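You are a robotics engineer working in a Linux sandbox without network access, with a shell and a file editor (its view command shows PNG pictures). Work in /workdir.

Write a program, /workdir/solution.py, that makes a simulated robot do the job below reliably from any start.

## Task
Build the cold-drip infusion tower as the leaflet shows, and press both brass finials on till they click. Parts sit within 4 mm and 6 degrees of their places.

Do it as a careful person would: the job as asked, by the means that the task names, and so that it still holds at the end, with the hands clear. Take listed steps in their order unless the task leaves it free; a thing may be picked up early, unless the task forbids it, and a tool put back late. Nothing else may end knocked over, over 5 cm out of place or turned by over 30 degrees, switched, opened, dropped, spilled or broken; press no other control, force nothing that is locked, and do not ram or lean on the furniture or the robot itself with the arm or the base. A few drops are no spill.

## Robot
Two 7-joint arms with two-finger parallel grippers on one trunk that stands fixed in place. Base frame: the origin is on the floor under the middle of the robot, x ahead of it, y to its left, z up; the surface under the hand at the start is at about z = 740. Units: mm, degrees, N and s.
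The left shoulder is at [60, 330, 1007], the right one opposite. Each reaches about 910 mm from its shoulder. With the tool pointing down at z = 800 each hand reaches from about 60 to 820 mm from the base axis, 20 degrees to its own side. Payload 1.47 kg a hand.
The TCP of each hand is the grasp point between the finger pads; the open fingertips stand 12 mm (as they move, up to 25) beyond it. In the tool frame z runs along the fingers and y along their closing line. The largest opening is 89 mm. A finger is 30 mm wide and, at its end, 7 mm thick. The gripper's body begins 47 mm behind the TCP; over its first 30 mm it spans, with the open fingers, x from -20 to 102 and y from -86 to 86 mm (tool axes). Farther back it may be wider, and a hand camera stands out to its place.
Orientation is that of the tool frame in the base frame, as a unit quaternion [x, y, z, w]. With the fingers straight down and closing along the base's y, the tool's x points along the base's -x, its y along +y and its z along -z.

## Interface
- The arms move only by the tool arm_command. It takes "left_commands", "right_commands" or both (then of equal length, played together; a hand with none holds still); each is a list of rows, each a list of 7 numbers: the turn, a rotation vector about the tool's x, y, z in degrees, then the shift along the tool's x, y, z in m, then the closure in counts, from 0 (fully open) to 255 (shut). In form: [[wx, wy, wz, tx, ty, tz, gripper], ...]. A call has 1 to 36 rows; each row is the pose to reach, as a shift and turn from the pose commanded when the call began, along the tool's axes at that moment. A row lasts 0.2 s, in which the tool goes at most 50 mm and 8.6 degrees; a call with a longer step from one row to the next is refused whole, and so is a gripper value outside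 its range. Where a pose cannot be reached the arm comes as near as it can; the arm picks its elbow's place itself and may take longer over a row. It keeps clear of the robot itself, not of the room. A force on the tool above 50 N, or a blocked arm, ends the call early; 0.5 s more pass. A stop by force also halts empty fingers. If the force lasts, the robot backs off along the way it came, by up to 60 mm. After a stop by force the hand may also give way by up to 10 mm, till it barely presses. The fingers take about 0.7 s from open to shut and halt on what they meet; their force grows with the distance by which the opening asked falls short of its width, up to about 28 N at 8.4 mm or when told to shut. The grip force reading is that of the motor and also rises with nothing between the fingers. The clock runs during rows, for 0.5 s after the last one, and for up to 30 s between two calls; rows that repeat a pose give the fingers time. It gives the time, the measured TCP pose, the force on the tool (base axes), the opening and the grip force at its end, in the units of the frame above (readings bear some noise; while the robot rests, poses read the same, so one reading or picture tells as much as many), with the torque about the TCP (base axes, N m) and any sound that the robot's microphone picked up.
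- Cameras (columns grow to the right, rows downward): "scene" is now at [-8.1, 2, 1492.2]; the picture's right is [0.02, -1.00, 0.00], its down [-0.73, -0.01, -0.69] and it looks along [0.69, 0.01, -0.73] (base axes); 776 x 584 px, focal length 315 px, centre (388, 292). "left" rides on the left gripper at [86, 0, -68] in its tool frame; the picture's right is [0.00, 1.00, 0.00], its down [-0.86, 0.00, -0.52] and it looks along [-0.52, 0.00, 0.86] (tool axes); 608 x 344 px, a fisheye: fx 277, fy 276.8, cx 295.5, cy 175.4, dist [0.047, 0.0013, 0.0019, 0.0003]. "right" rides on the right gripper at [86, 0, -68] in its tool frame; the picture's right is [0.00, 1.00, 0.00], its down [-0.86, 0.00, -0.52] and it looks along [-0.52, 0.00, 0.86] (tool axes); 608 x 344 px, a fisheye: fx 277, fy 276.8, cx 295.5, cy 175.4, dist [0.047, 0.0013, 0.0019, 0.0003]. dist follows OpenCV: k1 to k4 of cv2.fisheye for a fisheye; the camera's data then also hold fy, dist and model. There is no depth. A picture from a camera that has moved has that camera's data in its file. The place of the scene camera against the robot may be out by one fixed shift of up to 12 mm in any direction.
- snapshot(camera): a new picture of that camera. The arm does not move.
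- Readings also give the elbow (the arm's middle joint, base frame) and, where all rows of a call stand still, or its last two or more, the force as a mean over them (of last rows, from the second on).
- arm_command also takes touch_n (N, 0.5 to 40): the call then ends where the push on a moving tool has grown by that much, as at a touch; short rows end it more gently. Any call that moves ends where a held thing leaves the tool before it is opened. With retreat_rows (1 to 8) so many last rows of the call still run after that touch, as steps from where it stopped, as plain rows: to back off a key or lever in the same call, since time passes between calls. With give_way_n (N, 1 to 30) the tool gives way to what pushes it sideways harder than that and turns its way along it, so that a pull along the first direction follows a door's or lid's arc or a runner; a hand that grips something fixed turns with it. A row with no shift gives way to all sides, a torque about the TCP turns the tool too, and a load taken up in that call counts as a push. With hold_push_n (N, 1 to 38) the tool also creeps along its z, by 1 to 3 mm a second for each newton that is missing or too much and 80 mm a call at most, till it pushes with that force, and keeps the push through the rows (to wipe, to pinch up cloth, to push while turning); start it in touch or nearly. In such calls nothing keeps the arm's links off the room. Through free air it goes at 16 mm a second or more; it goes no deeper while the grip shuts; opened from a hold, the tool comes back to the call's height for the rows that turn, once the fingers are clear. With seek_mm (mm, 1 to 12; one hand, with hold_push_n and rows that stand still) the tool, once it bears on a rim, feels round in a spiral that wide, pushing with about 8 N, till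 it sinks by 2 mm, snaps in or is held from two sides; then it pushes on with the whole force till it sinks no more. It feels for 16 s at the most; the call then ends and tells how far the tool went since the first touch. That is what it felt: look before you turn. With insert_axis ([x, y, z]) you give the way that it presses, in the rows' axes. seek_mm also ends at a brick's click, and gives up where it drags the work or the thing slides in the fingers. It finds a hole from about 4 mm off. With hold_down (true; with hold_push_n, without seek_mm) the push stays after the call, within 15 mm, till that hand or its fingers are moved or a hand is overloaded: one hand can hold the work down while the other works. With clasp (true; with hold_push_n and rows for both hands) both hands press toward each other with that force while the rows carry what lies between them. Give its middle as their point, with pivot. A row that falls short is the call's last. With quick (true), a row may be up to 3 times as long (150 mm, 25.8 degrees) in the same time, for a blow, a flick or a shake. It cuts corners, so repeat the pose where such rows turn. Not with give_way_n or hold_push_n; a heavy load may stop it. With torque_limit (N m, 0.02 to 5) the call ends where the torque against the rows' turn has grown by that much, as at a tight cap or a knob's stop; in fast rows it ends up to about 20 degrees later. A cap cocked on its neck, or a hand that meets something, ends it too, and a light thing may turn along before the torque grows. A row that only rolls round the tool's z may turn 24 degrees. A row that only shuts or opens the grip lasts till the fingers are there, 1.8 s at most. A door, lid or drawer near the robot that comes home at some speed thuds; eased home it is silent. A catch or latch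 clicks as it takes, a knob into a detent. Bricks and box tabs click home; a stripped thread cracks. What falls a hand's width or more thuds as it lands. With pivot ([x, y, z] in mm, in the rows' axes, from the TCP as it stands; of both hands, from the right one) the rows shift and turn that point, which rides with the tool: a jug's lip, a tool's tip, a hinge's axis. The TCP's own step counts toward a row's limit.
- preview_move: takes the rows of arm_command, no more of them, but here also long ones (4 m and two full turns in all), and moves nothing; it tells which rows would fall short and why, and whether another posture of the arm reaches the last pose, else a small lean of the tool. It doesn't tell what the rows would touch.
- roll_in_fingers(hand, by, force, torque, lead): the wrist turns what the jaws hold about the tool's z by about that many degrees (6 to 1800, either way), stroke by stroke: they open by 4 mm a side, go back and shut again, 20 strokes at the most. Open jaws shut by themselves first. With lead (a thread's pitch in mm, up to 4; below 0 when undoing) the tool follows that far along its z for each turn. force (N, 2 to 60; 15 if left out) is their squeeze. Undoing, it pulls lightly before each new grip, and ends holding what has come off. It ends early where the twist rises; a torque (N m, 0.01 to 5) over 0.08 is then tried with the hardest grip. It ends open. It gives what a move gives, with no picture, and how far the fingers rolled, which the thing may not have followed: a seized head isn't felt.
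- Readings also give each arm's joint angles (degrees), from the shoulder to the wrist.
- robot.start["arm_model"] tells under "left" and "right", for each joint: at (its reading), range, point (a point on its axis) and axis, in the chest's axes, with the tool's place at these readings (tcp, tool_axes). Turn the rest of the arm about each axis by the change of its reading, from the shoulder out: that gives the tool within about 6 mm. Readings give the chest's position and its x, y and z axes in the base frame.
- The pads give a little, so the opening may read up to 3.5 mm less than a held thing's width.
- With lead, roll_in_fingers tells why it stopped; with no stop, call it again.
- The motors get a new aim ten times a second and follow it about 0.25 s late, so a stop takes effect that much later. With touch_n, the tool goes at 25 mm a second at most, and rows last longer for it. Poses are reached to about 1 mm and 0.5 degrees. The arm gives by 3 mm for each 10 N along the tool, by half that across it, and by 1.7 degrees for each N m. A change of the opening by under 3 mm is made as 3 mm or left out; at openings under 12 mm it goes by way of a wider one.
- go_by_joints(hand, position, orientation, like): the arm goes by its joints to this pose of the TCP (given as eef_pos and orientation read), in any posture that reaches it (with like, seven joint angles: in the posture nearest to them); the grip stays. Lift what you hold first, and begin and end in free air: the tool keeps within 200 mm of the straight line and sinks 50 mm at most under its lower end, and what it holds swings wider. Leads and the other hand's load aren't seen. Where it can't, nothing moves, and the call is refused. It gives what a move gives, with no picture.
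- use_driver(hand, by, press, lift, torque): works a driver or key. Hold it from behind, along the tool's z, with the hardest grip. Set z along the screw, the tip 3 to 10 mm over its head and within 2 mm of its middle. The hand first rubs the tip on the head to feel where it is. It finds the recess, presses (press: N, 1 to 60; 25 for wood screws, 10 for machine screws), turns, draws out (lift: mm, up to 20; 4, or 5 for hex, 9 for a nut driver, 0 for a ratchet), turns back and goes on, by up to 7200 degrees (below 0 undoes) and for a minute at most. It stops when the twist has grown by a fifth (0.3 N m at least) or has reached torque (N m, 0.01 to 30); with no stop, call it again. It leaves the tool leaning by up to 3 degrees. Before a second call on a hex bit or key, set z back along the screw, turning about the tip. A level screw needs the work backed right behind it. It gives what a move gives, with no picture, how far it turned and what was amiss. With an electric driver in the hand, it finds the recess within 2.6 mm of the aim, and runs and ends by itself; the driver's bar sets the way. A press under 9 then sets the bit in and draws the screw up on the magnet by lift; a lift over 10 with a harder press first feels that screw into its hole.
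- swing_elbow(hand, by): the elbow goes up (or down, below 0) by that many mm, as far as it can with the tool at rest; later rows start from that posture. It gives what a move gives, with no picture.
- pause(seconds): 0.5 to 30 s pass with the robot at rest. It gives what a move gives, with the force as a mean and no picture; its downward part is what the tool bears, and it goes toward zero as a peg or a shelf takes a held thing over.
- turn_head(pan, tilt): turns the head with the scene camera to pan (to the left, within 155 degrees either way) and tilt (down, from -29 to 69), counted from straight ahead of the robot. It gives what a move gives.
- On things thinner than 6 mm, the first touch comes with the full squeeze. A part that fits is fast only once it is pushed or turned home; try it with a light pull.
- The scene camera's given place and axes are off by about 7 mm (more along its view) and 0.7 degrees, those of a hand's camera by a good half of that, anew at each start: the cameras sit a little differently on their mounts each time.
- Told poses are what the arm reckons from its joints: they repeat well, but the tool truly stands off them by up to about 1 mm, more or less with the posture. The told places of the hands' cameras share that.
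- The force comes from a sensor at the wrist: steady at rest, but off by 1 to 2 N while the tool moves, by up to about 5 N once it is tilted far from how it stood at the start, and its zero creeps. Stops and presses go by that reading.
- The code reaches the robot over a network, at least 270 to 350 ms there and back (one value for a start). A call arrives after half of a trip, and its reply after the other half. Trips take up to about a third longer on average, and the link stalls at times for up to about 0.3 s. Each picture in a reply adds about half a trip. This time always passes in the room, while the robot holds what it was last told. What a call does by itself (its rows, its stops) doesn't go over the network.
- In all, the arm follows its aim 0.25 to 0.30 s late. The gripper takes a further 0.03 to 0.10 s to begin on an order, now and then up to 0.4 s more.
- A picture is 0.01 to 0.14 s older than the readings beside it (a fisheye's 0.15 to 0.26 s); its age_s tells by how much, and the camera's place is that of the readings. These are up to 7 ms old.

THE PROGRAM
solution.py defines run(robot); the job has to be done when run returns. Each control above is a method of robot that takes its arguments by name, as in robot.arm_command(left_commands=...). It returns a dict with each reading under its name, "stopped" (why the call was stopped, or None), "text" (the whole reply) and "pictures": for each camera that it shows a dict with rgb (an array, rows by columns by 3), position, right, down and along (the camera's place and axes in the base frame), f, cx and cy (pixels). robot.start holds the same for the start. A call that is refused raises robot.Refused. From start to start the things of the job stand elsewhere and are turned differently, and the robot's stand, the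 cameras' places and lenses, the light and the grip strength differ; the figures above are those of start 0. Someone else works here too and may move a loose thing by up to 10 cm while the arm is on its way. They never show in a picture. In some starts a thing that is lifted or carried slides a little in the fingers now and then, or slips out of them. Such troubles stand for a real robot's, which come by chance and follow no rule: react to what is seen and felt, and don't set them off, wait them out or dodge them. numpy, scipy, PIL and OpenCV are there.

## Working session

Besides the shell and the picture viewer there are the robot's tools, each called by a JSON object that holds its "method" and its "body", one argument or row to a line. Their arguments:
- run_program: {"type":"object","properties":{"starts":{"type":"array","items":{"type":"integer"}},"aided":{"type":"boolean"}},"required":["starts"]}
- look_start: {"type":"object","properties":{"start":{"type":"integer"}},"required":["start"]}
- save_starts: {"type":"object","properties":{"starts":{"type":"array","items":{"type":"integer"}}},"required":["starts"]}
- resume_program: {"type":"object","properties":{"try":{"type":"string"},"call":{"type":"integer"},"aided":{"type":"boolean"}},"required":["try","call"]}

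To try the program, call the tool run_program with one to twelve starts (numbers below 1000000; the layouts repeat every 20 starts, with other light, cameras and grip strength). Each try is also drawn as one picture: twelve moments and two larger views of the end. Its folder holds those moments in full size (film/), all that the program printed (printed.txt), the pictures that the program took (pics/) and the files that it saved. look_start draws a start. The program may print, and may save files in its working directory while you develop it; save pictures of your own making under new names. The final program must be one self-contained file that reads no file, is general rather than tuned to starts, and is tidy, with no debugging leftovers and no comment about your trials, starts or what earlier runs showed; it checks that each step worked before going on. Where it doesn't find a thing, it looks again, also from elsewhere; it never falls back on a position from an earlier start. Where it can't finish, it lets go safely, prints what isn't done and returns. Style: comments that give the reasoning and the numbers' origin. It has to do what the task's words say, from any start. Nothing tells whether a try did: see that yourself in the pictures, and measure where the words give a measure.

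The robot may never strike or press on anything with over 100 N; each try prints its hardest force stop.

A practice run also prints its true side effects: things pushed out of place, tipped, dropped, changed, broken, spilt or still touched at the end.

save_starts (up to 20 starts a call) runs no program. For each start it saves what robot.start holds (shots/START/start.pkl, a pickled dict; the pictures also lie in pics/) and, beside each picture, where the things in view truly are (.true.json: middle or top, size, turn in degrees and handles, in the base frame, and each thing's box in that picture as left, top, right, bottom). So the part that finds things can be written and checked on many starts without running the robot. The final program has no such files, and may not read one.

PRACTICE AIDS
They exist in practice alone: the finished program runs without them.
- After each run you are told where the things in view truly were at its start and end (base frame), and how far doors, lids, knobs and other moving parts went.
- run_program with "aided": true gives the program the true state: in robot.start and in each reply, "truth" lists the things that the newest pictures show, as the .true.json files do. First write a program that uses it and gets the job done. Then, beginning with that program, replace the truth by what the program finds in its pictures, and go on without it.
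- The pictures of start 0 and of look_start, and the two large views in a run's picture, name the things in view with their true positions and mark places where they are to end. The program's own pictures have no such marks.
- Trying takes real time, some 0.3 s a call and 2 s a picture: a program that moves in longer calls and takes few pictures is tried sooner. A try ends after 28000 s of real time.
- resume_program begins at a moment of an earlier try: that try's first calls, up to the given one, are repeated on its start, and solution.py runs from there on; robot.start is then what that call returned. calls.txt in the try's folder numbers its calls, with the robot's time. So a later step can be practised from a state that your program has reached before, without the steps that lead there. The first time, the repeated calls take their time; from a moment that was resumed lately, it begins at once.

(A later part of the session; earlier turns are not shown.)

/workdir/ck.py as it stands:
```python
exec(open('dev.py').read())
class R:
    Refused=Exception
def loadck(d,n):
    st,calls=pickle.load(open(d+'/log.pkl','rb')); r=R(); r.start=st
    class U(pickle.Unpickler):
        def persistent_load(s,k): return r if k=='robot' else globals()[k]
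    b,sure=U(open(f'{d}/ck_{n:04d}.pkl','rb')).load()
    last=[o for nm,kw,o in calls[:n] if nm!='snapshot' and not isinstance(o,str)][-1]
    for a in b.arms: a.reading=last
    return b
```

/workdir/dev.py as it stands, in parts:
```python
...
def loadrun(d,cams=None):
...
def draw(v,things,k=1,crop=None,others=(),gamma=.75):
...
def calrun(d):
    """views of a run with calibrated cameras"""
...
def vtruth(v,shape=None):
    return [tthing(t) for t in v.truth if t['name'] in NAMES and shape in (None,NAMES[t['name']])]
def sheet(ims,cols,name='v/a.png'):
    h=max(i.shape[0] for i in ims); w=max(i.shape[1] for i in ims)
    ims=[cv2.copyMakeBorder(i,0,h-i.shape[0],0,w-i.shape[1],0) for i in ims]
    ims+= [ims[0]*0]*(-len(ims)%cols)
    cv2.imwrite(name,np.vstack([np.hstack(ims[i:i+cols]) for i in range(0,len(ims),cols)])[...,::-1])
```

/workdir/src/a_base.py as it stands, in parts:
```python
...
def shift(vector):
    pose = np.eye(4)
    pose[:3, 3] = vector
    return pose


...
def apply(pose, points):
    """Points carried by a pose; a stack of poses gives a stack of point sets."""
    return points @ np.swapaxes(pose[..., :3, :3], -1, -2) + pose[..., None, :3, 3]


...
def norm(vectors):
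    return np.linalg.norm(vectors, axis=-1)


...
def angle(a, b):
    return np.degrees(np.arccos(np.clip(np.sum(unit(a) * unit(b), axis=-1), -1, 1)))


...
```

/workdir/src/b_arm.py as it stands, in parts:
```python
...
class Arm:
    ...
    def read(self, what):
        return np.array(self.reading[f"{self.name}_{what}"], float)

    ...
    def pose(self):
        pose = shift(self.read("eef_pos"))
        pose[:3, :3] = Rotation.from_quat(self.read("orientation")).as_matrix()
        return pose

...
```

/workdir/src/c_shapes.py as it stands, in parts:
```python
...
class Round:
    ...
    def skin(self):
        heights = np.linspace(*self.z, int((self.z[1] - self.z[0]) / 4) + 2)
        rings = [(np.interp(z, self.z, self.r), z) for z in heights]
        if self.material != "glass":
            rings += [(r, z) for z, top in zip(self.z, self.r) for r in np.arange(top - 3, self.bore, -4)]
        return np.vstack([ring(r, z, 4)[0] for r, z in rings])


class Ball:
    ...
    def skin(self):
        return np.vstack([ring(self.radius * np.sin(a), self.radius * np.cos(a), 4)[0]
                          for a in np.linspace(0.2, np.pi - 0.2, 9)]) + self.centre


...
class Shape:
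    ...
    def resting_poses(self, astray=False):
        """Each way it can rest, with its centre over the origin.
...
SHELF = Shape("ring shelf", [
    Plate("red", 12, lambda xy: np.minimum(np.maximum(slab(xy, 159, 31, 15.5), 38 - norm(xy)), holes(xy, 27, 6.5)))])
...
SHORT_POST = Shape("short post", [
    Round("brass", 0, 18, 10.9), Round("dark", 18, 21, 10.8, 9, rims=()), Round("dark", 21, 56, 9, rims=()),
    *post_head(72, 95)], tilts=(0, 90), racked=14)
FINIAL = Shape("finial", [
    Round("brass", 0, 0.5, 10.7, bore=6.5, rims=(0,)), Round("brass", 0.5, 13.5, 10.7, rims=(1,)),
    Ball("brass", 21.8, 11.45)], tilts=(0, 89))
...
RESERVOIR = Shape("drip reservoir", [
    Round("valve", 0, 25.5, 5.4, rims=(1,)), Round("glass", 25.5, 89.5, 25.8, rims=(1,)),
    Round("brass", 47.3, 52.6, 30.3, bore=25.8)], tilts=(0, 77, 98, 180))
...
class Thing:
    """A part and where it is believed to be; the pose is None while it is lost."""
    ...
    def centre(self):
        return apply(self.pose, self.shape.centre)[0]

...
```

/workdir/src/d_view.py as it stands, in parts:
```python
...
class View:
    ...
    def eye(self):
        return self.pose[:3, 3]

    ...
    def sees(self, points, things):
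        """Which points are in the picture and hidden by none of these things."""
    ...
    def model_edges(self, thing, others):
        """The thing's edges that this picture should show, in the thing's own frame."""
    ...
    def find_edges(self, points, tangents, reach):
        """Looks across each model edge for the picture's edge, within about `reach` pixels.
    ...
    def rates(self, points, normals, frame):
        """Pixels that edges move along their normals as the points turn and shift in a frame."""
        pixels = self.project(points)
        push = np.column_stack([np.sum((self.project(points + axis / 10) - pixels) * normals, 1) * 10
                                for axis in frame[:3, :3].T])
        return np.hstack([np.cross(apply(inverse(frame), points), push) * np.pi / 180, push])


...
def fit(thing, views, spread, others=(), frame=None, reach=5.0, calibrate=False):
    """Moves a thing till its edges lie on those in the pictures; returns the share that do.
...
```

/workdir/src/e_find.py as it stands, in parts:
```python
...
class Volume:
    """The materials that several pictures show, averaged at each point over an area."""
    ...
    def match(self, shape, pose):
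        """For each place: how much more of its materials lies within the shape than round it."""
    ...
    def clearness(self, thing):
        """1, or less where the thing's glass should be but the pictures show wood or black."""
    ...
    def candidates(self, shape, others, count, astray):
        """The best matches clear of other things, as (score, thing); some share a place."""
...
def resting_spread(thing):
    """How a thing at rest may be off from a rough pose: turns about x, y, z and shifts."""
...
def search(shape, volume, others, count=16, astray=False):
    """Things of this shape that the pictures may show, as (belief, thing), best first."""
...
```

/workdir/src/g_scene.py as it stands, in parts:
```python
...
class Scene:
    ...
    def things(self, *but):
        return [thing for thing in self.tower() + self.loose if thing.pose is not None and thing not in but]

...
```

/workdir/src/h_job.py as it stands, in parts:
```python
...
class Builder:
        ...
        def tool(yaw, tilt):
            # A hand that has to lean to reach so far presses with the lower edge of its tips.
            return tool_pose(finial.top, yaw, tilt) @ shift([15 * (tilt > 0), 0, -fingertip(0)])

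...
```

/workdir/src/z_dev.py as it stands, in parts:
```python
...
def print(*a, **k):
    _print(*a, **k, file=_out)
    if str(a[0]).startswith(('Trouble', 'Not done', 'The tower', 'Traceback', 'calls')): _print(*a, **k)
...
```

```bash
cd /workdir && cat > t40.py <<'E'
exec(open('ck.py').read())
d='runs/024_start95'
V,cams=calrun(d)
print([v.n for v in V if 245<v.n<262])
sheet([(255*(v.picture['rgb']/255.)**.75).astype('u1') for v in V if v.n in (256,292,359,431,24,26)],2)
E
python3 t40.py
```

```text
[256]
```

View /workdir/v/a.png

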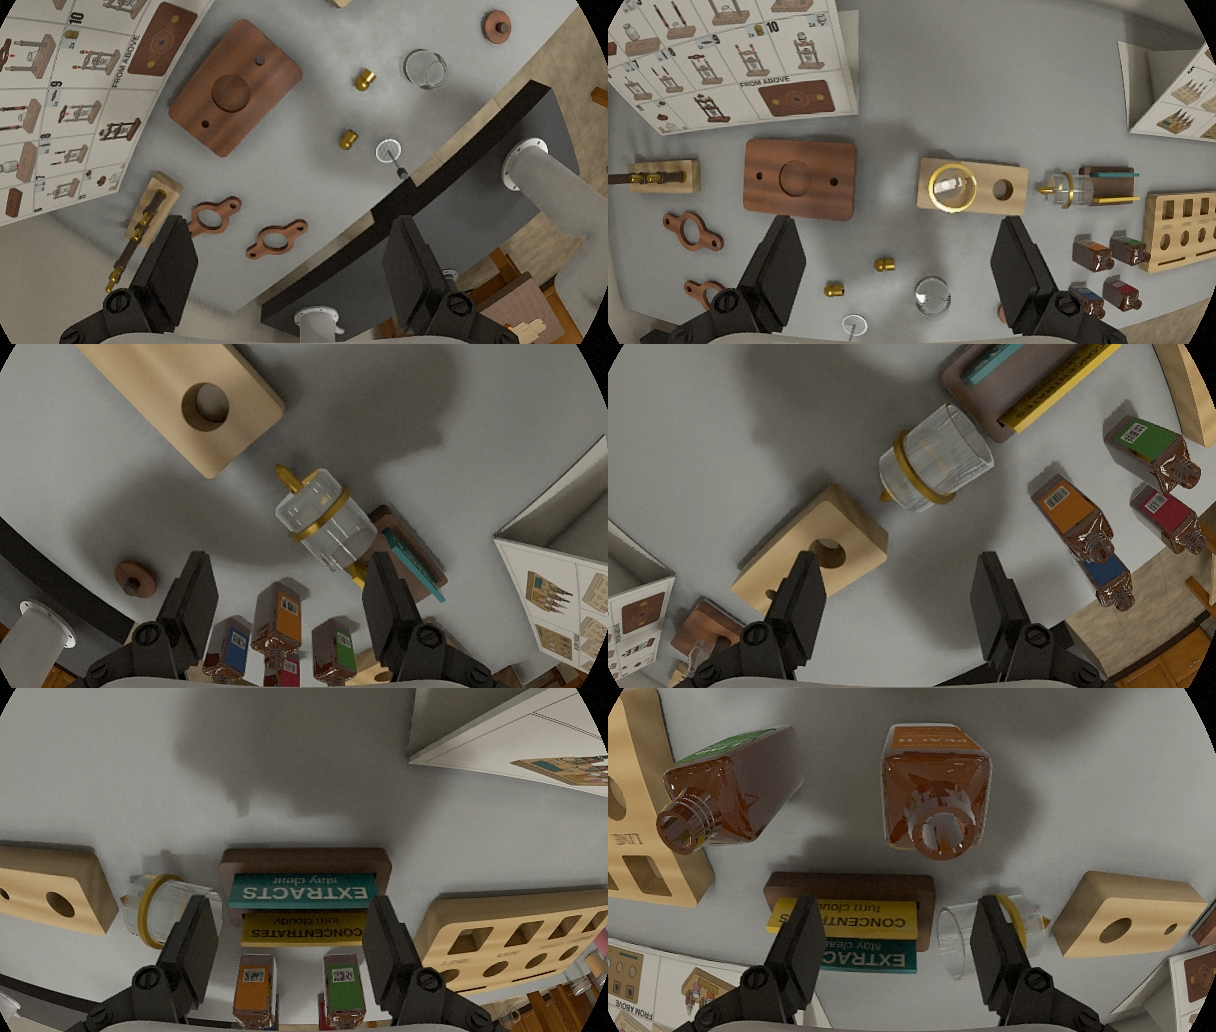

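```bash
cd /workdir && export OMP_NUM_THREADS=1 OPENBLAS_NUM_THREADS=1 && cat > t41.py <<'E'
exec(open('ck.py').read())
d='runs/024_start95'
V,cams=calrun(d)
S=V[:14]; vol=Volume(S)
tr=[t for v in S for t in vtruth(v,RESERVOIR)][0]
print(tr.centre,tr.pose[:3,2])
def rep(vol,n):
    for astray in (False,):
        c=vol.candidates(RESERVOIR,[],n,astray)
        for sc,t in c: print('  cand',round(sc,2),t.centre.round(),t.pose[:3,2].round(1),'<<' if norm(t.centre-tr.centre)<25 else '', round(angle(t.pose[:3,2],tr.pose[:3,2])))
        for b,t in search(RESERVOIR,vol,[],n,astray)[:4]: print('  found',round(b,2),np.round(t.note,2),round(vol.clearness(t),2),t.centre.round(),t.pose[:3,2].round(1))
    t=Thing(RESERVOIR,tr.pose); views=sorted([v for v in vol.views if v.sees(t.skin[::20],[]).mean()>.5],key=lambda v:norm(v.eye-t.centre))[:6]
    print(' truefit',fit(t,views,resting_spread(t),[],reach=4),vol.clearness(t),t.centre-tr.centre,angle(t.pose[:3,2],tr.pose[:3,2]),len(views))
    best=[]
    for p in RESERVOIR.resting_poses():
        if angle(p[:3,2],tr.pose[:3,2])<25:
            m=vol.match(RESERVOIR,p); near=norm(vol.grid[...,:2]-tr.centre[:2])<12
            print('   match',p[:3,2].round(2),m[near].max().round(2))
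rep(vol,16)
for v in V:
    if v.n in (256,292):
        print(v.n); rep(Volume([v],np.array([563,-461.])+[[-150],[150]]),8)
E
python3 -u t41.py
```

```text
[ 563. -483.  769.] [-0.07 -0.97  0.22]
  cand 0.23 [ 564. -612.  785.] [0. 0. 1.]  77
  cand 0.22 [ 560. -460.  785.] [0. 0. 1.]  77
  cand 0.22 [ 568. -564.  785.] [0. 0. 1.]  77
  cand 0.18 [ 572. -288.  785.] [0. 0. 1.]  77
  cand 0.17 [ 524. -612.  785.] [0. 0. 1.]  77
  cand 0.16 [ 520. -556.  785.] [0. 0. 1.]  77
  cand 0.13 [ 548. -512.  785.] [0. 0. 1.]  77
  cand 0.13 [ 448. -616.  785.] [0. 0. 1.]  77
  cand 0.47 [ 540. -612.  772.] [ 1.   0.  -0.1]  96
  cand 0.45 [ 552. -612.  772.] [-1.   0.  -0.1]  88
  cand 0.42 [ 596. -612.  772.] [-1.   0.  -0.1]  88
  cand 0.41 [ 552. -580.  772.] [-1.   0.  -0.1]  88
  cand 0.38 [ 552. -612.  769.] [-1.   0.   0.2]  83
  cand 0.34 [ 588. -612.  769.] [1.  0.  0.2]  91
  cand 0.3 [ 584. -612.  772.] [ 1.   0.  -0.1]  96
  cand 0.27 [ 568. -472.  772.] [ 0.9  0.3 -0.1] << 115
  found 0.13 [0.18 0.31] 0.95 [ 573. -286.  785.] [-0.  0.  1.]
  found 0.09 [0.22 0.22] 0.93 [ 561. -461.  785.] [-0. -0.  1.]
  found 0.09 [0.45 0.33] 0.49 [ 551. -612.  772.] [-1.   0.  -0.1]
  found 0.08 [0.47 0.41] 0.37 [ 539. -618.  772.] [ 1.  -0.  -0.1]
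 truefit 0.49712070423805027 0.8648468754853428 [ 0.63 -0.66 -0.23] 3.4852811175226632 6
   match [-0.17 -0.96  0.22] 0.23
   match [ 0.17 -0.96  0.22] 0.22
   match [-0.17 -0.98 -0.14] 0.19
256
  cand 0.26 [ 569. -567.  785.] [0. 0. 1.]  77
  cand 0.25 [ 481. -567.  785.] [0. 0. 1.]  77
  cand 0.22 [ 617. -551.  785.] [0. 0. 1.]  77
  cand 0.21 [ 445. -539.  785.] [0. 0. 1.]  77
  cand 0.6 [ 597. -583.  769.] [-1.   0.   0.2]  83
  cand 0.6 [ 585. -583.  772.] [ 1.   0.  -0.1]  96
  cand 0.39 [ 585. -547.  772.] [ 1.   0.  -0.1]  96
  cand 0.39 [ 553. -467.  772.] [ 0.9 -0.3 -0.1] << 76
  found 0.1 [0.6  0.49] 0.33 [ 586. -584.  772.] [ 1.  -0.  -0.1]
  found 0.06 [0.39 0.32] 0.38 [ 583. -549.  772.] [ 1.   0.1 -0.2]
  found 0.05 [0.39 0.13] 0.74 [ 555. -465.  772.] [ 0.9 -0.3 -0.1]
  found 0.02 [0.22 0.08] 0.53 [ 618. -548.  785.] [0. 0. 1.]
 truefit 0.4896941972613497 0.8701872230609172 [-0.58 -1.14  0.39] 3.2561634009730223 1
   match [-0.17 -0.96  0.22] 0.22
   match [ 0.17 -0.96  0.22] 0.21
   match [-0.17 -0.98 -0.14] 0.2
292
  cand 0.3 [ 573. -579.  785.] [0. 0. 1.]  77
  cand 0.26 [ 565. -507.  785.] [0. 0. 1.]  77
  cand 0.25 [ 533. -583.  785.] [0. 0. 1.]  77
  cand 0.2 [ 481. -563.  785.] [0. 0. 1.]  77
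  cand 0.6 [ 549. -583.  769.] [-1.   0.   0.2]  83
  cand 0.53 [ 541. -583.  772.] [ 1.   0.  -0.1]  96
  cand 0.52 [ 565. -483.  769.] [0.2 1.  0.2] << 153
  cand 0.46 [ 561. -471.  772.] [-0.2 -1.  -0.1] << 22
  found 0.17 [0.46 0.38] 0.82 [ 564. -471.  772.] [-0.2 -1.  -0.2]
  found 0.1 [0.26 0.25] 0.76 [ 564. -506.  785.] [-0. -0.  1.]
  found 0.09 [0.52 0.22] 0.74 [ 563. -483.  770.] [0.2 1.  0.2]
  found 0.07 [0.6 0.3] 0.38 [ 548. -581.  769.] [-1.  -0.   0.3]
 truefit 0.5611333773278269 0.8156022611000816 [-0.39 -0.11  0.81] 3.368502930249588 1
   match [-0.17 -0.96  0.22] 0.33
   match [ 0.17 -0.96  0.22] 0.34
   match [-0.17 -0.98 -0.14] 0.44
```

```bash
cd /workdir && sed -n '198,228p' runs/024_start83/dev.txt | cut -c1-200; echo ----; grep -n -B75 "finial does not go" runs/024_start90/dev.txt | cut -c1-190
```

```text
   push 15.0 [ 0.6  0.6 -0.4] []
   push 18.7 [ 0.  -0.3 -1.2] ['heard: snap']
PICK drip reservoir right 164.0 [15 30] [ 11.  55.  10.  61. -14.  35.   9.] call 278
    route right 2 short [0.0, 0.0] ends [25. 25.] tried 9
   look 0.56 moved [-96.4 134.  -23.8] True err[-96.8 134.6 -23. ] lean 120.2/0 (old)
SPOT inf inf [[  0.    0.    1. ]
 [558.2  47.9 936.7]]
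Trouble: no grasp brings the drip reservoir to its place.
  base [np.float64(0.47041436268575687), np.float64(0.6218376267411052)] err[-0.8 -0.5 -0. ] lean 0.0/0 dyaw -0.0
   base 0.71 err[-0.8 -0.9  0. ] lean 0.0/0 dyaw 0.2
   set long post 0.72 [ 0.1  0.1 -0.1 -0.2  0.3  1.9] err[-0.8 -0.7  2.4] lean 0.2/0
   set long post 0.87 [-0.3  0.2  0.1  0.1  0.1  2.3] err[-0.4 -0.4  2.8] lean 0.3/0
   set ring shelf 0.57 [ 0.7  0.   0.1 -0.4 -0.5  0.9] err[-0.7 -1.   0.9] lean 0.7/0 dyaw -0.2
   set infusion chamber 0.51 [ 0.7 -0.3  0.2  0.4  0.8  1.3] err[-0.5  0.1  1.3] lean 0.7/0
   set short post 0.64 [-0.2 -0.3 -0.   0.9  0.5  0.8] err[-0.  -0.8  1.3] lean 0.4/0
   set short post 0.63 [-0.7  0.4 -0.   0.2  0.1  0.7] err[-0.2  0.9  1.2] lean 0.8/0
   set ring shelf 0.64 [ 0.1  0.1  0.4  0.1 -1.1  0.7] err[ 0.  -0.2  0.7] lean 0.2/0 dyaw 0.1
   set finial 0.59 [ 0.3 -0.5  0.   0.5  0.4 -0.9] err[ 0.3 -1.   0.6] lean 0.6/0
   set finial 0.52 [-0.5 -0.5  0.1 -0.1  0.1 -1. ] err[-0.2  0.1  0.5] lean 0.7/0
  survey wooden lid [0.54, 0.26, 0.2] [True] err[-0.5 -0.   0.7] lean 0.1/0
  survey drip reservoir [0.25, 0.06, 0.04] [True] err[-0.5  0.4  0.7] lean 0.4/0
PICK drip reservoir right 169.0 [45 42] [  6.  53.  10.  70.  34.  27. -62.] call 315
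   look 0.54 moved [0.8 0.2 0. ] False err[0.3 0.6 0.8] lean 0.4/0
   near 0.21 moved [ 1.2  0.6 -0. ] err[1.5 1.2 0.8] lean 0.9/0 False
PICK drip reservoir right 170.0 [45 42] [  6.  53.  10.  69.  35.  27. -62.] call 321
   look 0.54 moved [0.1 0.2 0. ] False err[0.5 0.7 0.8] lean 0.4/0
   near 0.21 moved [ 1.   0.5 -0. ] err[1.5 1.2 0.8] lean 1.0/0 False
PICK drip reservoir right 170.0 [45 42] [  6.  53.  10.  69.  35.  27. -63.] call 327
   look 0.54 moved [-0.1 -0.2  0. ] False err[0.4 0.5 0.8] lean 0.4/0
   near 0.27 moved [0.4 0.3 0. ] err[0.8 0.8 0.8] lean 0.5/0 False
   grip 51.1 [-0.3 -0.1  0.1 -1.   0.4 -1. ]
----
291-   push 5.9 [ 0.8 -0.3 -0.1] []
292-   push 11.0 [ 0.3 -0.4 -0.3] []
293-   push 16.8 [ 0.9 -1.  -0.3] []
294-   push 20.0 [ 0.2  0.2 -1.4] ['heard: snap']
295-PICK finial left 176.0 [-0. 80.] [14. 34. 10. 94.  3. 57. 61.] call 427
296-   look 0.86 moved [-0.  -0.2 -0.1] False err[-0.5 -0.9 -0. ] lean 88.7/89
297-   near 0.88 moved [-0.9 -0.3  0.4] err[-1.4 -1.2  0.4] lean 88.8/89 False
298-   grip 22.7 [0.1 0.4 0.2 1.4 0.1 0.4]
299-   held 0.93 [ 0.  -0.1  0.   0.6  0.2 -0.3] before err[-1.2 -1.3  0.9] lean 88.8/89 after err[-0.5 -1.1  1.1] lean 88.9/89
300-PLACE 69.0 135 [   6.   32.   10.   89.   64.  104. -125.] call 436
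301-    route left 2 short [0.0, 0.0] ends [24.8 24.8] tried 11
302-  [refused] go_by_joints it found no way there; nothing moved
303-   held 0.89 [ 0.   1.7  0.1 -1.1 -0.2 -1.9] before err[-0.4 -0.2 -0.4] lean 0.4/2 after err[ 1.   1.1 -1.2] lean 2.0/2
304-   base 0.74 err[ 0.6 -0.4 -0. ] lean 0.0/0 dyaw -0.4
305-   on ring shelf 0.41 err[-0.4  0.1  0. ] lean 0.0/0 dyaw -1.7
306-   over (0, 0) [0.9 0.3 0.2] 
307-   down 7.6 True [0.  0.  0.5] 22.7 []
308-   held 0.85 [ 0.  -0.3  0.1  0.4  0.   0.4] before err[ 1.2  1.4 -0.9] lean 0.2/1 after err[ 0.9  1.1 -0.6] lean 0.6/1
309-   short 7.9
310-PLACE 66.0 135 [   6.   32.   10.   87.   62.  105. -124.] call 445
311-   held 0.87 [ 0.1  0.2  0.1 -0.4 -0.1 -0.6] before err[ 0.5  0.6 -0.4] lean 0.2/0 after err[ 1.   1.  -0.6] lean 0.4/0
312-   base 0.76 err[ 0.7 -0.6 -0. ] lean 0.0/0 dyaw -0.5
313-   on ring shelf 0.57 err[2.1 1.7 0. ] lean 0.0/0 dyaw -4.4
314-   over (0, 0) [-0.6 -0.2  0.1] 
315-   down 7.8 True [0.1 0.1 0.5] 22.7 []
316-   held 0.89 [ 0.  -0.2  0.   0.3 -0.   0.3] before err[ 1.5  1.  -0.7] lean 0.6/1 after err[ 1.3  0.8 -0.5] lean 0.7/1
317-   short 8.0
318-PLACE 66.0 135 [   7.   35.   10.   83.   61.  108. -123.] call 451
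319-   held 0.87 [ 0.1  0.4  0.1 -0.5  0.5 -0.1] before err[1.3 1.  0.3] lean 0.2/1 after err[ 1.   1.4 -0.2] lean 0.3/1
320-   base 0.84 err[ 0.7 -0.6 -0. ] lean 0.0/0 dyaw -0.4
321-   on ring shelf 0.7 err[2.1 2.  0. ] lean 0.0/0 dyaw -4.9
322-   over (2, 0) [-0.8  0.7 -0.9] 
323-   down 7.2 True [0.1 0.  0.8] 22.7 []
324-   held 0.82 [ 0.  -0.   0.   0.8 -0.2  0.2] before err[ 1.2  1.3 -1.2] lean 0.2/1 after err[ 1.1  0.9 -0.5] lean 0.2/1
325-   short 8.0
326-PLACE 68.0 135 [   7.   35.   10.   82.   60.  108. -123.] call 457
327-   held 0.89 [-0.   0.   0.  -0.2 -0.1 -0.6] before err[ 0.9  0.7 -0.5] lean 0.2/1 after err[ 1.4  1.1 -0.6] lean 0.2/1
328-   base 0.72 err[ 0.7 -0.7 -0. ] lean 0.0/0 dyaw -0.4
329-   on ring shelf 0.69 err[1.9 1.7 0. ] lean 0.0/0 dyaw -5.0
330-   over (-2, 0) [0.6 0.6 0. ] 
331-   down 7.8 True [-0.1  0.1  0.6] 22.7 []
332-   held 0.87 [ 0.  -0.6  0.1  0.3 -0.5  0.5] before err[ 1.4  1.7 -0.6] lean 0.5/1 after err[ 1.4  1.  -0.4] lean 0.5/1
333-   short 8.1
334-PLACE 67.0 135 [   7.   35.   10.   82.   61.  108. -123.] call 463
335-   held 0.92 [ 0.   0.4  0.  -0.1  0.1 -0.1] before err[ 1.6  1.  -0.7] lean 0.2/0 after err[ 1.5  1.1 -0.7] lean 0.5/0
336-   base 0.81 err[ 0.7 -0.8 -0. ] lean 0.0/0 dyaw -0.4
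337-   on ring shelf 0.67 err[2.2 1.7 0. ] lean 0.0/0 dyaw -5.0
338-   over (0, 2) [-0.7 -0.1 -0.1] 
339-   down 8.2 True [0.  0.3 0.8] 22.7 []
340-   held 0.82 [ 0.  -0.4  0.   0.   0.1 -0.1] before err[ 1.7  0.9 -0.3] lean 0.2/1 after err[ 1.7  1.  -0.3] lean 0.6/1
341-   short 8.2
342-PLACE 67.0 135 [   7.   36.   10.   82.   61.  108. -123.] call 469
343-   held 0.91 [ 0.   0.4  0.  -0.3 -0.  -0.4] before err[ 1.5  0.7 -0.4] lean 0.2/0 after err[ 1.8  0.9 -0.6] lean 0.5/0
344-   base 0.76 err[ 0.7 -0.8 -0. ] lean 0.0/0 dyaw -0.4
345-   on ring shelf 0.67 err[2.4 2.1 0. ] lean 0.0/0 dyaw -5.2
346-   over (0, -2) [-0.2  0.2  0. ] 
347-   down 8.1 True [-0.1  0.3  0.8] 22.7 []
348-   held 0.88 [-0.  -0.6 -0.   0.1  0.3  0.3] before err[ 1.6  1.5 -0.5] lean 0.2/1 after err[ 1.1  1.6 -0.4] lean 0.8/1
349-   short 8.1
350-PLACE 66.0 135 [   7.   36.   10.   82.   61.  108. -123.] call 475
351-   held 0.91 [ 0.   0.3  0.1 -0.3 -0.  -0.4] before err[ 1.   0.5 -0.3] lean 0.2/1 after err[ 1.4  0.8 -0.5] lean 0.4/1
352-   base 0.85 err[ 0.7 -1.1 -0. ] lean 0.0/0 dyaw -0.4
353-   on ring shelf 0.65 err[2.1 1.7 0. ] lean 0.0/0 dyaw -5.3
354-   over (3.5, 0) [0.2 0.4 0.2] 
355-   down 7.7 True [0.  0.  0.9] 22.7 []
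356-   held 0.81 [-0.  -0.3 -0.   0.6  0.   0.4] before err[ 1.7  1.2 -0.7] lean 0.1/1 after err[ 1.4  0.9 -0.2] lean 0.2/1
357-   short 8.2
358-PLACE 67.0 135 [   7.   36.   10.   82.   61.  108. -123.] call 481
359-   held 0.91 [ 0.1  0.2  0.1 -0.4 -0.6 -0.7] before err[ 0.3  1.3 -0.2] lean 0.1/1 after err[ 1.3  1.4 -0.5] lean 0.2/1
360-   base 0.81 err[ 0.7 -1.  -0. ] lean 0.0/0 dyaw -0.4
361-   on ring shelf 0.65 err[2.4 1.7 0. ] lean 0.0/0 dyaw -5.2
362-   over (-3.5, 0) [ 0.4  0.1 -0.3] 
363-   down 8.0 True [ 0.  -0.1  0.7] 22.4 []
364-   held 0.87 [-0.  -0.3 -0.   0.5  0.7  0.7] before err[ 2.5  1.2 -1.5] lean 0.3/1 after err[ 1.5  1.2 -1.1] lean 0.2/1
365-   short 8.4
366:Trouble: the finial does not go into its place.
```

```bash
cd /workdir && export OMP_NUM_THREADS=1 OPENBLAS_NUM_THREADS=1 && ls runs/024_start83/ck* | tr '\n' ' ' && cat > t42.py <<'E'
exec(open('ck.py').read())
d='runs/024_start83'
import re
n=sorted(int(f[-8:-4]) for f in glob.glob(d+'/ck_*'))
n=[k for k in n if 205<k<225][0]
b=loadck(d,n); sc=b.scene
print([(t.shape.name,t.centre.round()) for t in sc.loose])
f=[t for t in sc.loose if t.shape is FINIAL][0]
c=sc.clutter; near=c[norm(c-f.centre)<150]; print(len(near)); print(near[::max(1,len(near)//30)])
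print(f.pose)
E
python3 -u t42.py
```

```text
runs/024_start83/ck_0000.pkl runs/024_start83/ck_0048.pkl runs/024_start83/ck_0065.pkl runs/024_start83/ck_0082.pkl runs/024_start83/ck_0099.pkl runs/024_start83/ck_0116.pkl runs/024_start83/ck_0134.pkl runs/024_start83/ck_0150.pkl runs/024_start83/ck_0167.pkl runs/024_start83/ck_0184.pkl runs/024_start83/ck_0201.pkl runs/024_start83/ck_0214.pkl runs/024_start83/ck_0264.pkl runs/024_start83/ck_0278.pkl runs/024_start83/ck_0282.pkl runs/024_start83/ck_0321.pkl runs/024_start83/ck_0327.pkl runs/024_start83/ck_0343.pkl runs/024_start83/ck_0363.pkl [('wooden lid', array([ 416., -221.,  754.])), ('finial', array([395., -63., 751.])), ('drip reservoir', array([855., -90., 785.]))]
19
[[375.17 -68.54 745.7 ]
 [375.17 -68.54 753.7 ]
 [375.17 -68.54 761.7 ]
 [375.17 -68.54 769.7 ]
 [375.17 -68.54 777.7 ]
 [375.17 -68.54 785.7 ]
 [376.03 -67.77 740.35]
 [376.03 -67.77 748.35]
 [376.03 -67.77 756.35]
 [376.03 -67.77 764.35]
 [376.03 -67.77 772.35]
 [376.03 -67.77 780.35]
 [376.03 -67.77 788.35]
 [372.01 -58.72 741.65]
 [372.01 -58.72 749.65]
 [372.01 -58.72 757.65]
 [372.01 -58.72 765.65]
 [372.01 -58.72 773.65]
 [372.01 -58.72 781.65]]
[[ -0.     0.99  -0.14 397.03]
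 [ -0.    -0.14  -0.99 -46.62]
 [ -1.    -0.     0.   751.2 ]
 [  0.     0.     0.     1.  ]]
```

```bash
cd /workdir && export OMP_NUM_THREADS=1 OPENBLAS_NUM_THREADS=1 && ls runs/024_start90/ck* | tr '\n' ' '; cat > t43.py <<'E'
exec(open('ck.py').read())
d='runs/024_start90'
V,cams=calrun(d)
ims=[]
for v in V:
    if 436<v.n<452:
        T=vtruth(v); sh=[t for t in T if t.shape is SHELF and t.centre[2]>950][0]; others=[t for t in T if t is not sh and t.centre[2]>800]
        print(v.n,v.eye.round(),[(t['name'],t['centre'],t['yaw'],t['tilt']) for t in v.truth if t['centre'][2]>940])
        if len(ims)<2:
            ims.append(draw(v,[sh]+[t for t in others if t.shape is SHORT_POST],k=2,others=others))
d='runs/024_start83'
V,cams=calrun(d)
for v in V:
    if v.n in (282,324): ims.append(draw(v,vtruth(v,RESERVOIR),k=1))
cv2.imwrite('v/a.png',np.vstack([ims[0],np.hstack(ims[2:4])])[...,::-1])
E
python3 -u t43.py
```

```text
runs/024_start90/ck_0000.pkl runs/024_start90/ck_0053.pkl runs/024_start90/ck_0070.pkl runs/024_start90/ck_0086.pkl runs/024_start90/ck_0103.pkl runs/024_start90/ck_0120.pkl runs/024_start90/ck_0125.pkl runs/024_start90/ck_0141.pkl runs/024_start90/ck_0159.pkl runs/024_start90/ck_0169.pkl runs/024_start90/ck_0209.pkl runs/024_start90/ck_0256.pkl runs/024_start90/ck_0274.pkl runs/024_start90/ck_0282.pkl runs/024_start90/ck_0329.pkl runs/024_start90/ck_0346.pkl runs/024_start90/ck_0363.pkl runs/024_start90/ck_0380.pkl runs/024_start90/ck_0397.pkl runs/024_start90/ck_0414.pkl runs/024_start90/ck_0427.pkl runs/024_start90/ck_0487.pkl runs/024_start90/ck_0545.pkl runs/024_start90/ck_0558.pkl runs/024_start90/ck_0571.pkl runs/024_start90/ck_0574.pkl runs/024_start90/ck_0592.pkl runs/024_start90/ck_0609.pkl 441 [ 504.   29. 1130.] [('short post', [445.0, -47.0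, 947.0], -110.0, 0), ('short post', [434.0, 80.0, 947.0], -50.0, 0), ('ring shelf', [439.0, 17.0, 978.0], 95.0, 0), ('brass finial', [434.0, 80.0, 1001.0], -39.0, 0), ('brass finial', [463.0, -25.0, 1035.0], -45.0, 2)]
444 [ 481.    2. 1108.] [('short post', [445.0, -47.0, 947.0], -110.0, 0), ('short post', [434.0, 80.0, 947.0], -50.0, 0), ('ring shelf', [439.0, 17.0, 978.0], 95.0, 0), ('brass finial', [434.0, 81.0, 1001.0], -39.0, 0), ('brass finial', [441.0, -48.0, 1011.0], -47.0, 1)]
447 [ 502.   25. 1131.] [('short post', [445.0, -47.0, 947.0], -110.0, 0), ('short post', [434.0, 80.0, 947.0], -50.0, 0), ('ring shelf', [439.0, 17.0, 978.0], 95.0, 0), ('brass finial', [434.0, 80.0, 1001.0], -39.0, 0), ('brass finial', [462.0, -25.0, 1035.0], -47.0, 0)]
450 [ 483.    2. 1108.] [('short post', [445.0, -47.0, 948.0], -110.0, 0), ('short post', [434.0, 80.0, 947.0], -50.0, 0), ('ring shelf', [439.0, 16.0, 978.0], 95.0, 0), ('brass finial', [434.0, 80.0, 1001.0], -39.0, 0), ('brass finial', [441.0, -46.0, 1011.0], -50.0, 1)]
```

View /workdir/v/a.png

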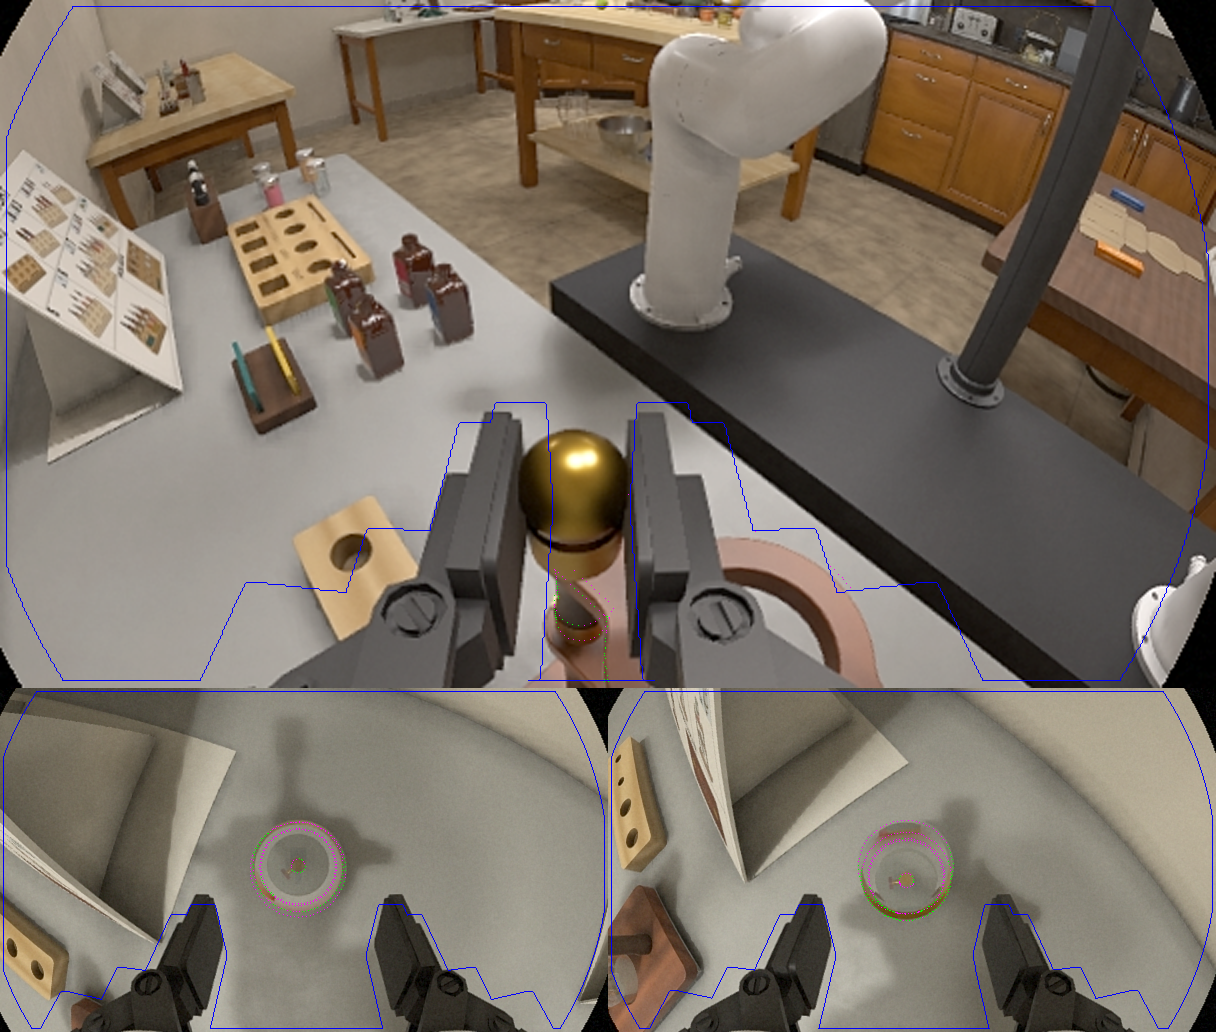

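```bash
cd /workdir && export OMP_NUM_THREADS=1 OPENBLAS_NUM_THREADS=1 && cat > t43.py <<'E'
exec(open('ck.py').read())
d='runs/024_start90'
b=loadck(d,427); b2=loadck(d,487)
V,cams=loadrun(d,b.cameras)
ims=[]
for v in V:
    if v.n in (441,447):
        for bb in (b,b2):
            sh=bb.scene.seats[9].part; others=bb.scene.things(sh)+[t for t in vtruth(v,FINIAL) if t.centre[2]>1005]
            print(sh.centre,sh.pose[:3,0])
            im=draw(v,[sh],k=5,others=others,gamma=.7); ims.append(im[1220:1720,1200:1750])
sheet(ims,2)
E
python3 -u t43.py
```

```text
[438.22  15.92 978.  ] [-0.09  1.   -0.  ]
[441.4   17.66 978.  ] [ 0.  1. -0.]
[438.22  15.92 978.  ] [-0.09  1.   -0.  ]
[441.4   17.66 978.  ] [ 0.  1. -0.]
```

View /workdir/v/a.png

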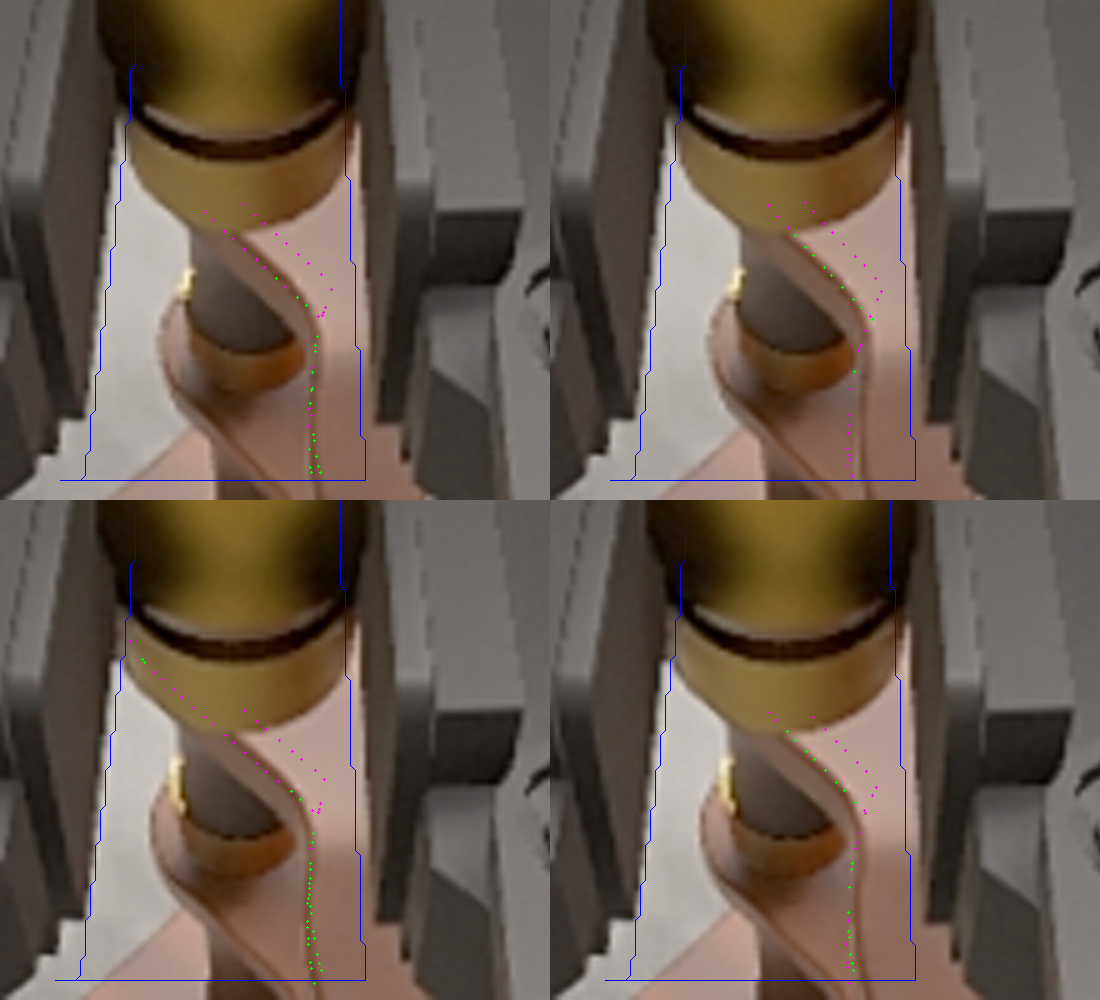

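```bash
cd /workdir && export OMP_NUM_THREADS=1 OPENBLAS_NUM_THREADS=1 && cat > t44.py <<'E'
exec(open('ck.py').read())
import re
for d in sorted(glob.glob('runs/024_start*')):
    L=open(d+'/dev.txt').read().split('\n'); cks=sorted(int(f[-8:-4]) for f in glob.glob(d+'/ck_*'))
    V=None
    for i,l in enumerate(L):
        if l.startswith('PICK finial'):
            n=int(l.split()[-1]); j=i+1
            while not L[j].startswith(('PICK','PRESS','Trouble')): j+=1
            blk=L[i:j]; pl=[x for x in blk if x.startswith('PLACE')]
            if not pl or not any('on ring' in x for x in blk): continue
            b=loadck(d,max(k for k in cks if k<=n))
            if V is None: V,_=loadrun(d,b.cameras)
            m=int(pl[0].split()[-1]); v=[v for v in V if v.n>m][0]
            sh=b.scene.seats[9].part; held=[t for t in vtruth(v,FINIAL) if t.centre[2]>1010]
            p,t=v.model_edges(sh,b.scene.things(sh)+held); P=apply(sh.pose,p); nr,of,w=v.find_edges(P,t@sh.pose[:3,:3].T,2)
            seat=[s for s in b.scene.seats if not s.part][0]
            R=v.rates(P,nr,shift(seat.pose[:3,3]))[:,[2,3,4]]
            cov=np.linalg.inv(R.T*w@R/8+np.diag([1,.3,.3]))[1:,1:]
            print(d[-2:],l.split('[')[1][:9],'tilt',round(angle(v.tool[:3,2],-Z)),'n',len(p),'sd',np.sqrt(np.linalg.eigvalsh(cov)).round(2),[x.split('shelf')[1][:45] for x in blk if 'on ring' in x][0],[x.split()[1] for x in blk if 'down' in x])
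E
python3 -u t44.py
```

```text
83  0. 90.]  tilt 91 n 223 sd [0.32 0.62]  0.73 err[-0.7  1.1 -0. ] lean 0.0/0 dyaw 0.1 ['-0.6']Traceback (most recent call last):
  File "/workdir/t44.py", line 12, in <module>
    b=loadck(d,max(k for k in cks if k<=n))
  File "<string>", line 5, in loadck
TypeError: 'numpy.ndarray' object is not callable
```

```bash
cd /workdir && export OMP_NUM_THREADS=1 OPENBLAS_NUM_THREADS=1 && sed -i 's/R=v.rates/RR=v.rates/; s/R.T\*w@R/RR.T*w@RR/' t44.py && python3 -u t44.py
```

```text
83  0. 90.]  tilt 91 n 223 sd [0.32 0.62]  0.73 err[-0.7  1.1 -0. ] lean 0.0/0 dyaw 0.1 ['-0.6']
83 -0. 90.]  tilt 90 n 207 sd [0.36 0.57]  0.6 err[-0.  -1.7  0.5] lean 0.2/0 dyaw -0.4 ['-0.3']
84 -0. 90.]  tilt 90 n 184 sd [0.47 0.61]  0.69 err[ 2.3  1.1 -0. ] lean 0.0/0 dyaw -0. ['-1.5']
84 -0. 90.]  tilt 90 n 191 sd [0.34 0.52]  0.74 err[-0.9 -1.8 -0. ] lean 0.0/0 dyaw 0.2 ['-0.4']
87 -0. 90.]  tilt 90 n 207 sd [0.41 0.65]  0.65 err[-1.5 -1.6 -0. ] lean 0.0/0 dyaw -0. ['-1.2']
87 -0. 90.]  tilt 90 n 192 sd [0.38 0.68]  0.77 err[-1.  1.  0.] lean 0.0/0 dyaw 0.1 ['-0.3']
88 -0. 90.]  tilt 91 n 204 sd [0.34 0.54]  0.77 err[ 0.4  2.5 -0. ] lean 0.0/0 dyaw -0. ['-1.2']
88  0. 90.]  tilt 91 n 166 sd [0.41 0.66]  0.67 err[-1.7 -1.  -0. ] lean 0.0/0 dyaw -0. ['-1.8']
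89  0. 90.]  tilt 90 n 162 sd [0.47 0.69]  0.74 err[-0.9 -0.3 -0. ] lean 0.0/0 dyaw 0.9 ['-0.4']
89 -0. 90.]  tilt 92 n 161 sd [0.44 0.71]  0.7 err[-2.1  3.4 -0. ] lean 0.0/0 dyaw 0.6 ['-1.3']
90  0. 90.]  tilt 90 n 197 sd [0.44 0.61]  0.77 err[ 1.5  1.  -0. ] lean 0.0/0 dyaw 0.3 ['-1.5']
90 -0. 80.]  tilt 81 n 53 sd [0.7  0.92]  0.41 err[-0.4  0.1  0. ] lean 0.0/0 dyaw -1. ['7.6', '7.8', '7.2', '7.8', '8.2', '8.1', '7.7', '8.0']
90 -0. 80.]  tilt 80 n 93 sd [0.46 0.77]  0.85 err[3.4 1.1 1. ] lean 0.2/0 dyaw -0.1 ['-1.1']
91 -0. 90.]  tilt 91 n 218 sd [0.3  0.49]  0.85 err[-0.7  0.5  0. ] lean 0.0/0 dyaw -0. ['0.0']
91 -0. 90.]  tilt 91 n 204 sd [0.34 0.61]  0.67 err[-0.7 -1.  -0. ] lean 0.0/0 dyaw -0. ['-1.5']
94  0. 90.]  tilt 90 n 200 sd [0.42 0.55]  0.79 err[-1.2 -0.5  0. ] lean 0.0/0 dyaw 0.1 ['-0.0']
94 -0. 90.]  tilt 91 n 158 sd [0.45 0.69]  0.72 err[-0.8  1.8  0. ] lean 0.0/0 dyaw -0. ['0.0']
95  0. 90.]  tilt 89 n 196 sd [0.36 0.48]  0.78 err[-0.7 -0.5 -0. ] lean 0.0/0 dyaw -0. ['-0.4']
95 -0. 90.]  tilt 90 n 210 sd [0.41 0.53]  0.71 err[-0.1 -0.5 -0. ] lean 0.0/0 dyaw -0. ['-1.0']
96  0. 90.]  tilt 91 n 76 sd [0.52 0.93]  0.89 err[2.6 0.3 0. ] lean 0.0/0 dyaw 0.1 ['-0.2']
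96 -0. 90.]  tilt 91 n 194 sd [0.53 0.65]  0.83 err[-1.6  2.6  0. ] lean 0.0/0 dyaw -0. ['-1.2']
97 -0. 90.]  tilt 90 n 226 sd [0.37 0.48]  0.76 err[ 0.  -1.1  0. ] lean 0.0/0 dyaw 0.2 ['-0.6']
97  0. 90.]  tilt 90 n 124 sd [0.4 0.6]  0.73 err[-0.7 -0.   0. ] lean 0.0/0 dyaw -0. ['-1.2']
99  0. 90.]  tilt 91 n 199 sd [0.5 0.7]  0.7 err[-1.6 -0.1 -0. ] lean 0.0/0 dyaw -0.2 ['-0.8']
99  0. 90.]  tilt 90 n 167 sd [0.36 0.54]  0.77 err[ 0.1 -1.9 -0. ] lean 0.0/0 dyaw 0.1 ['-0.6']
```

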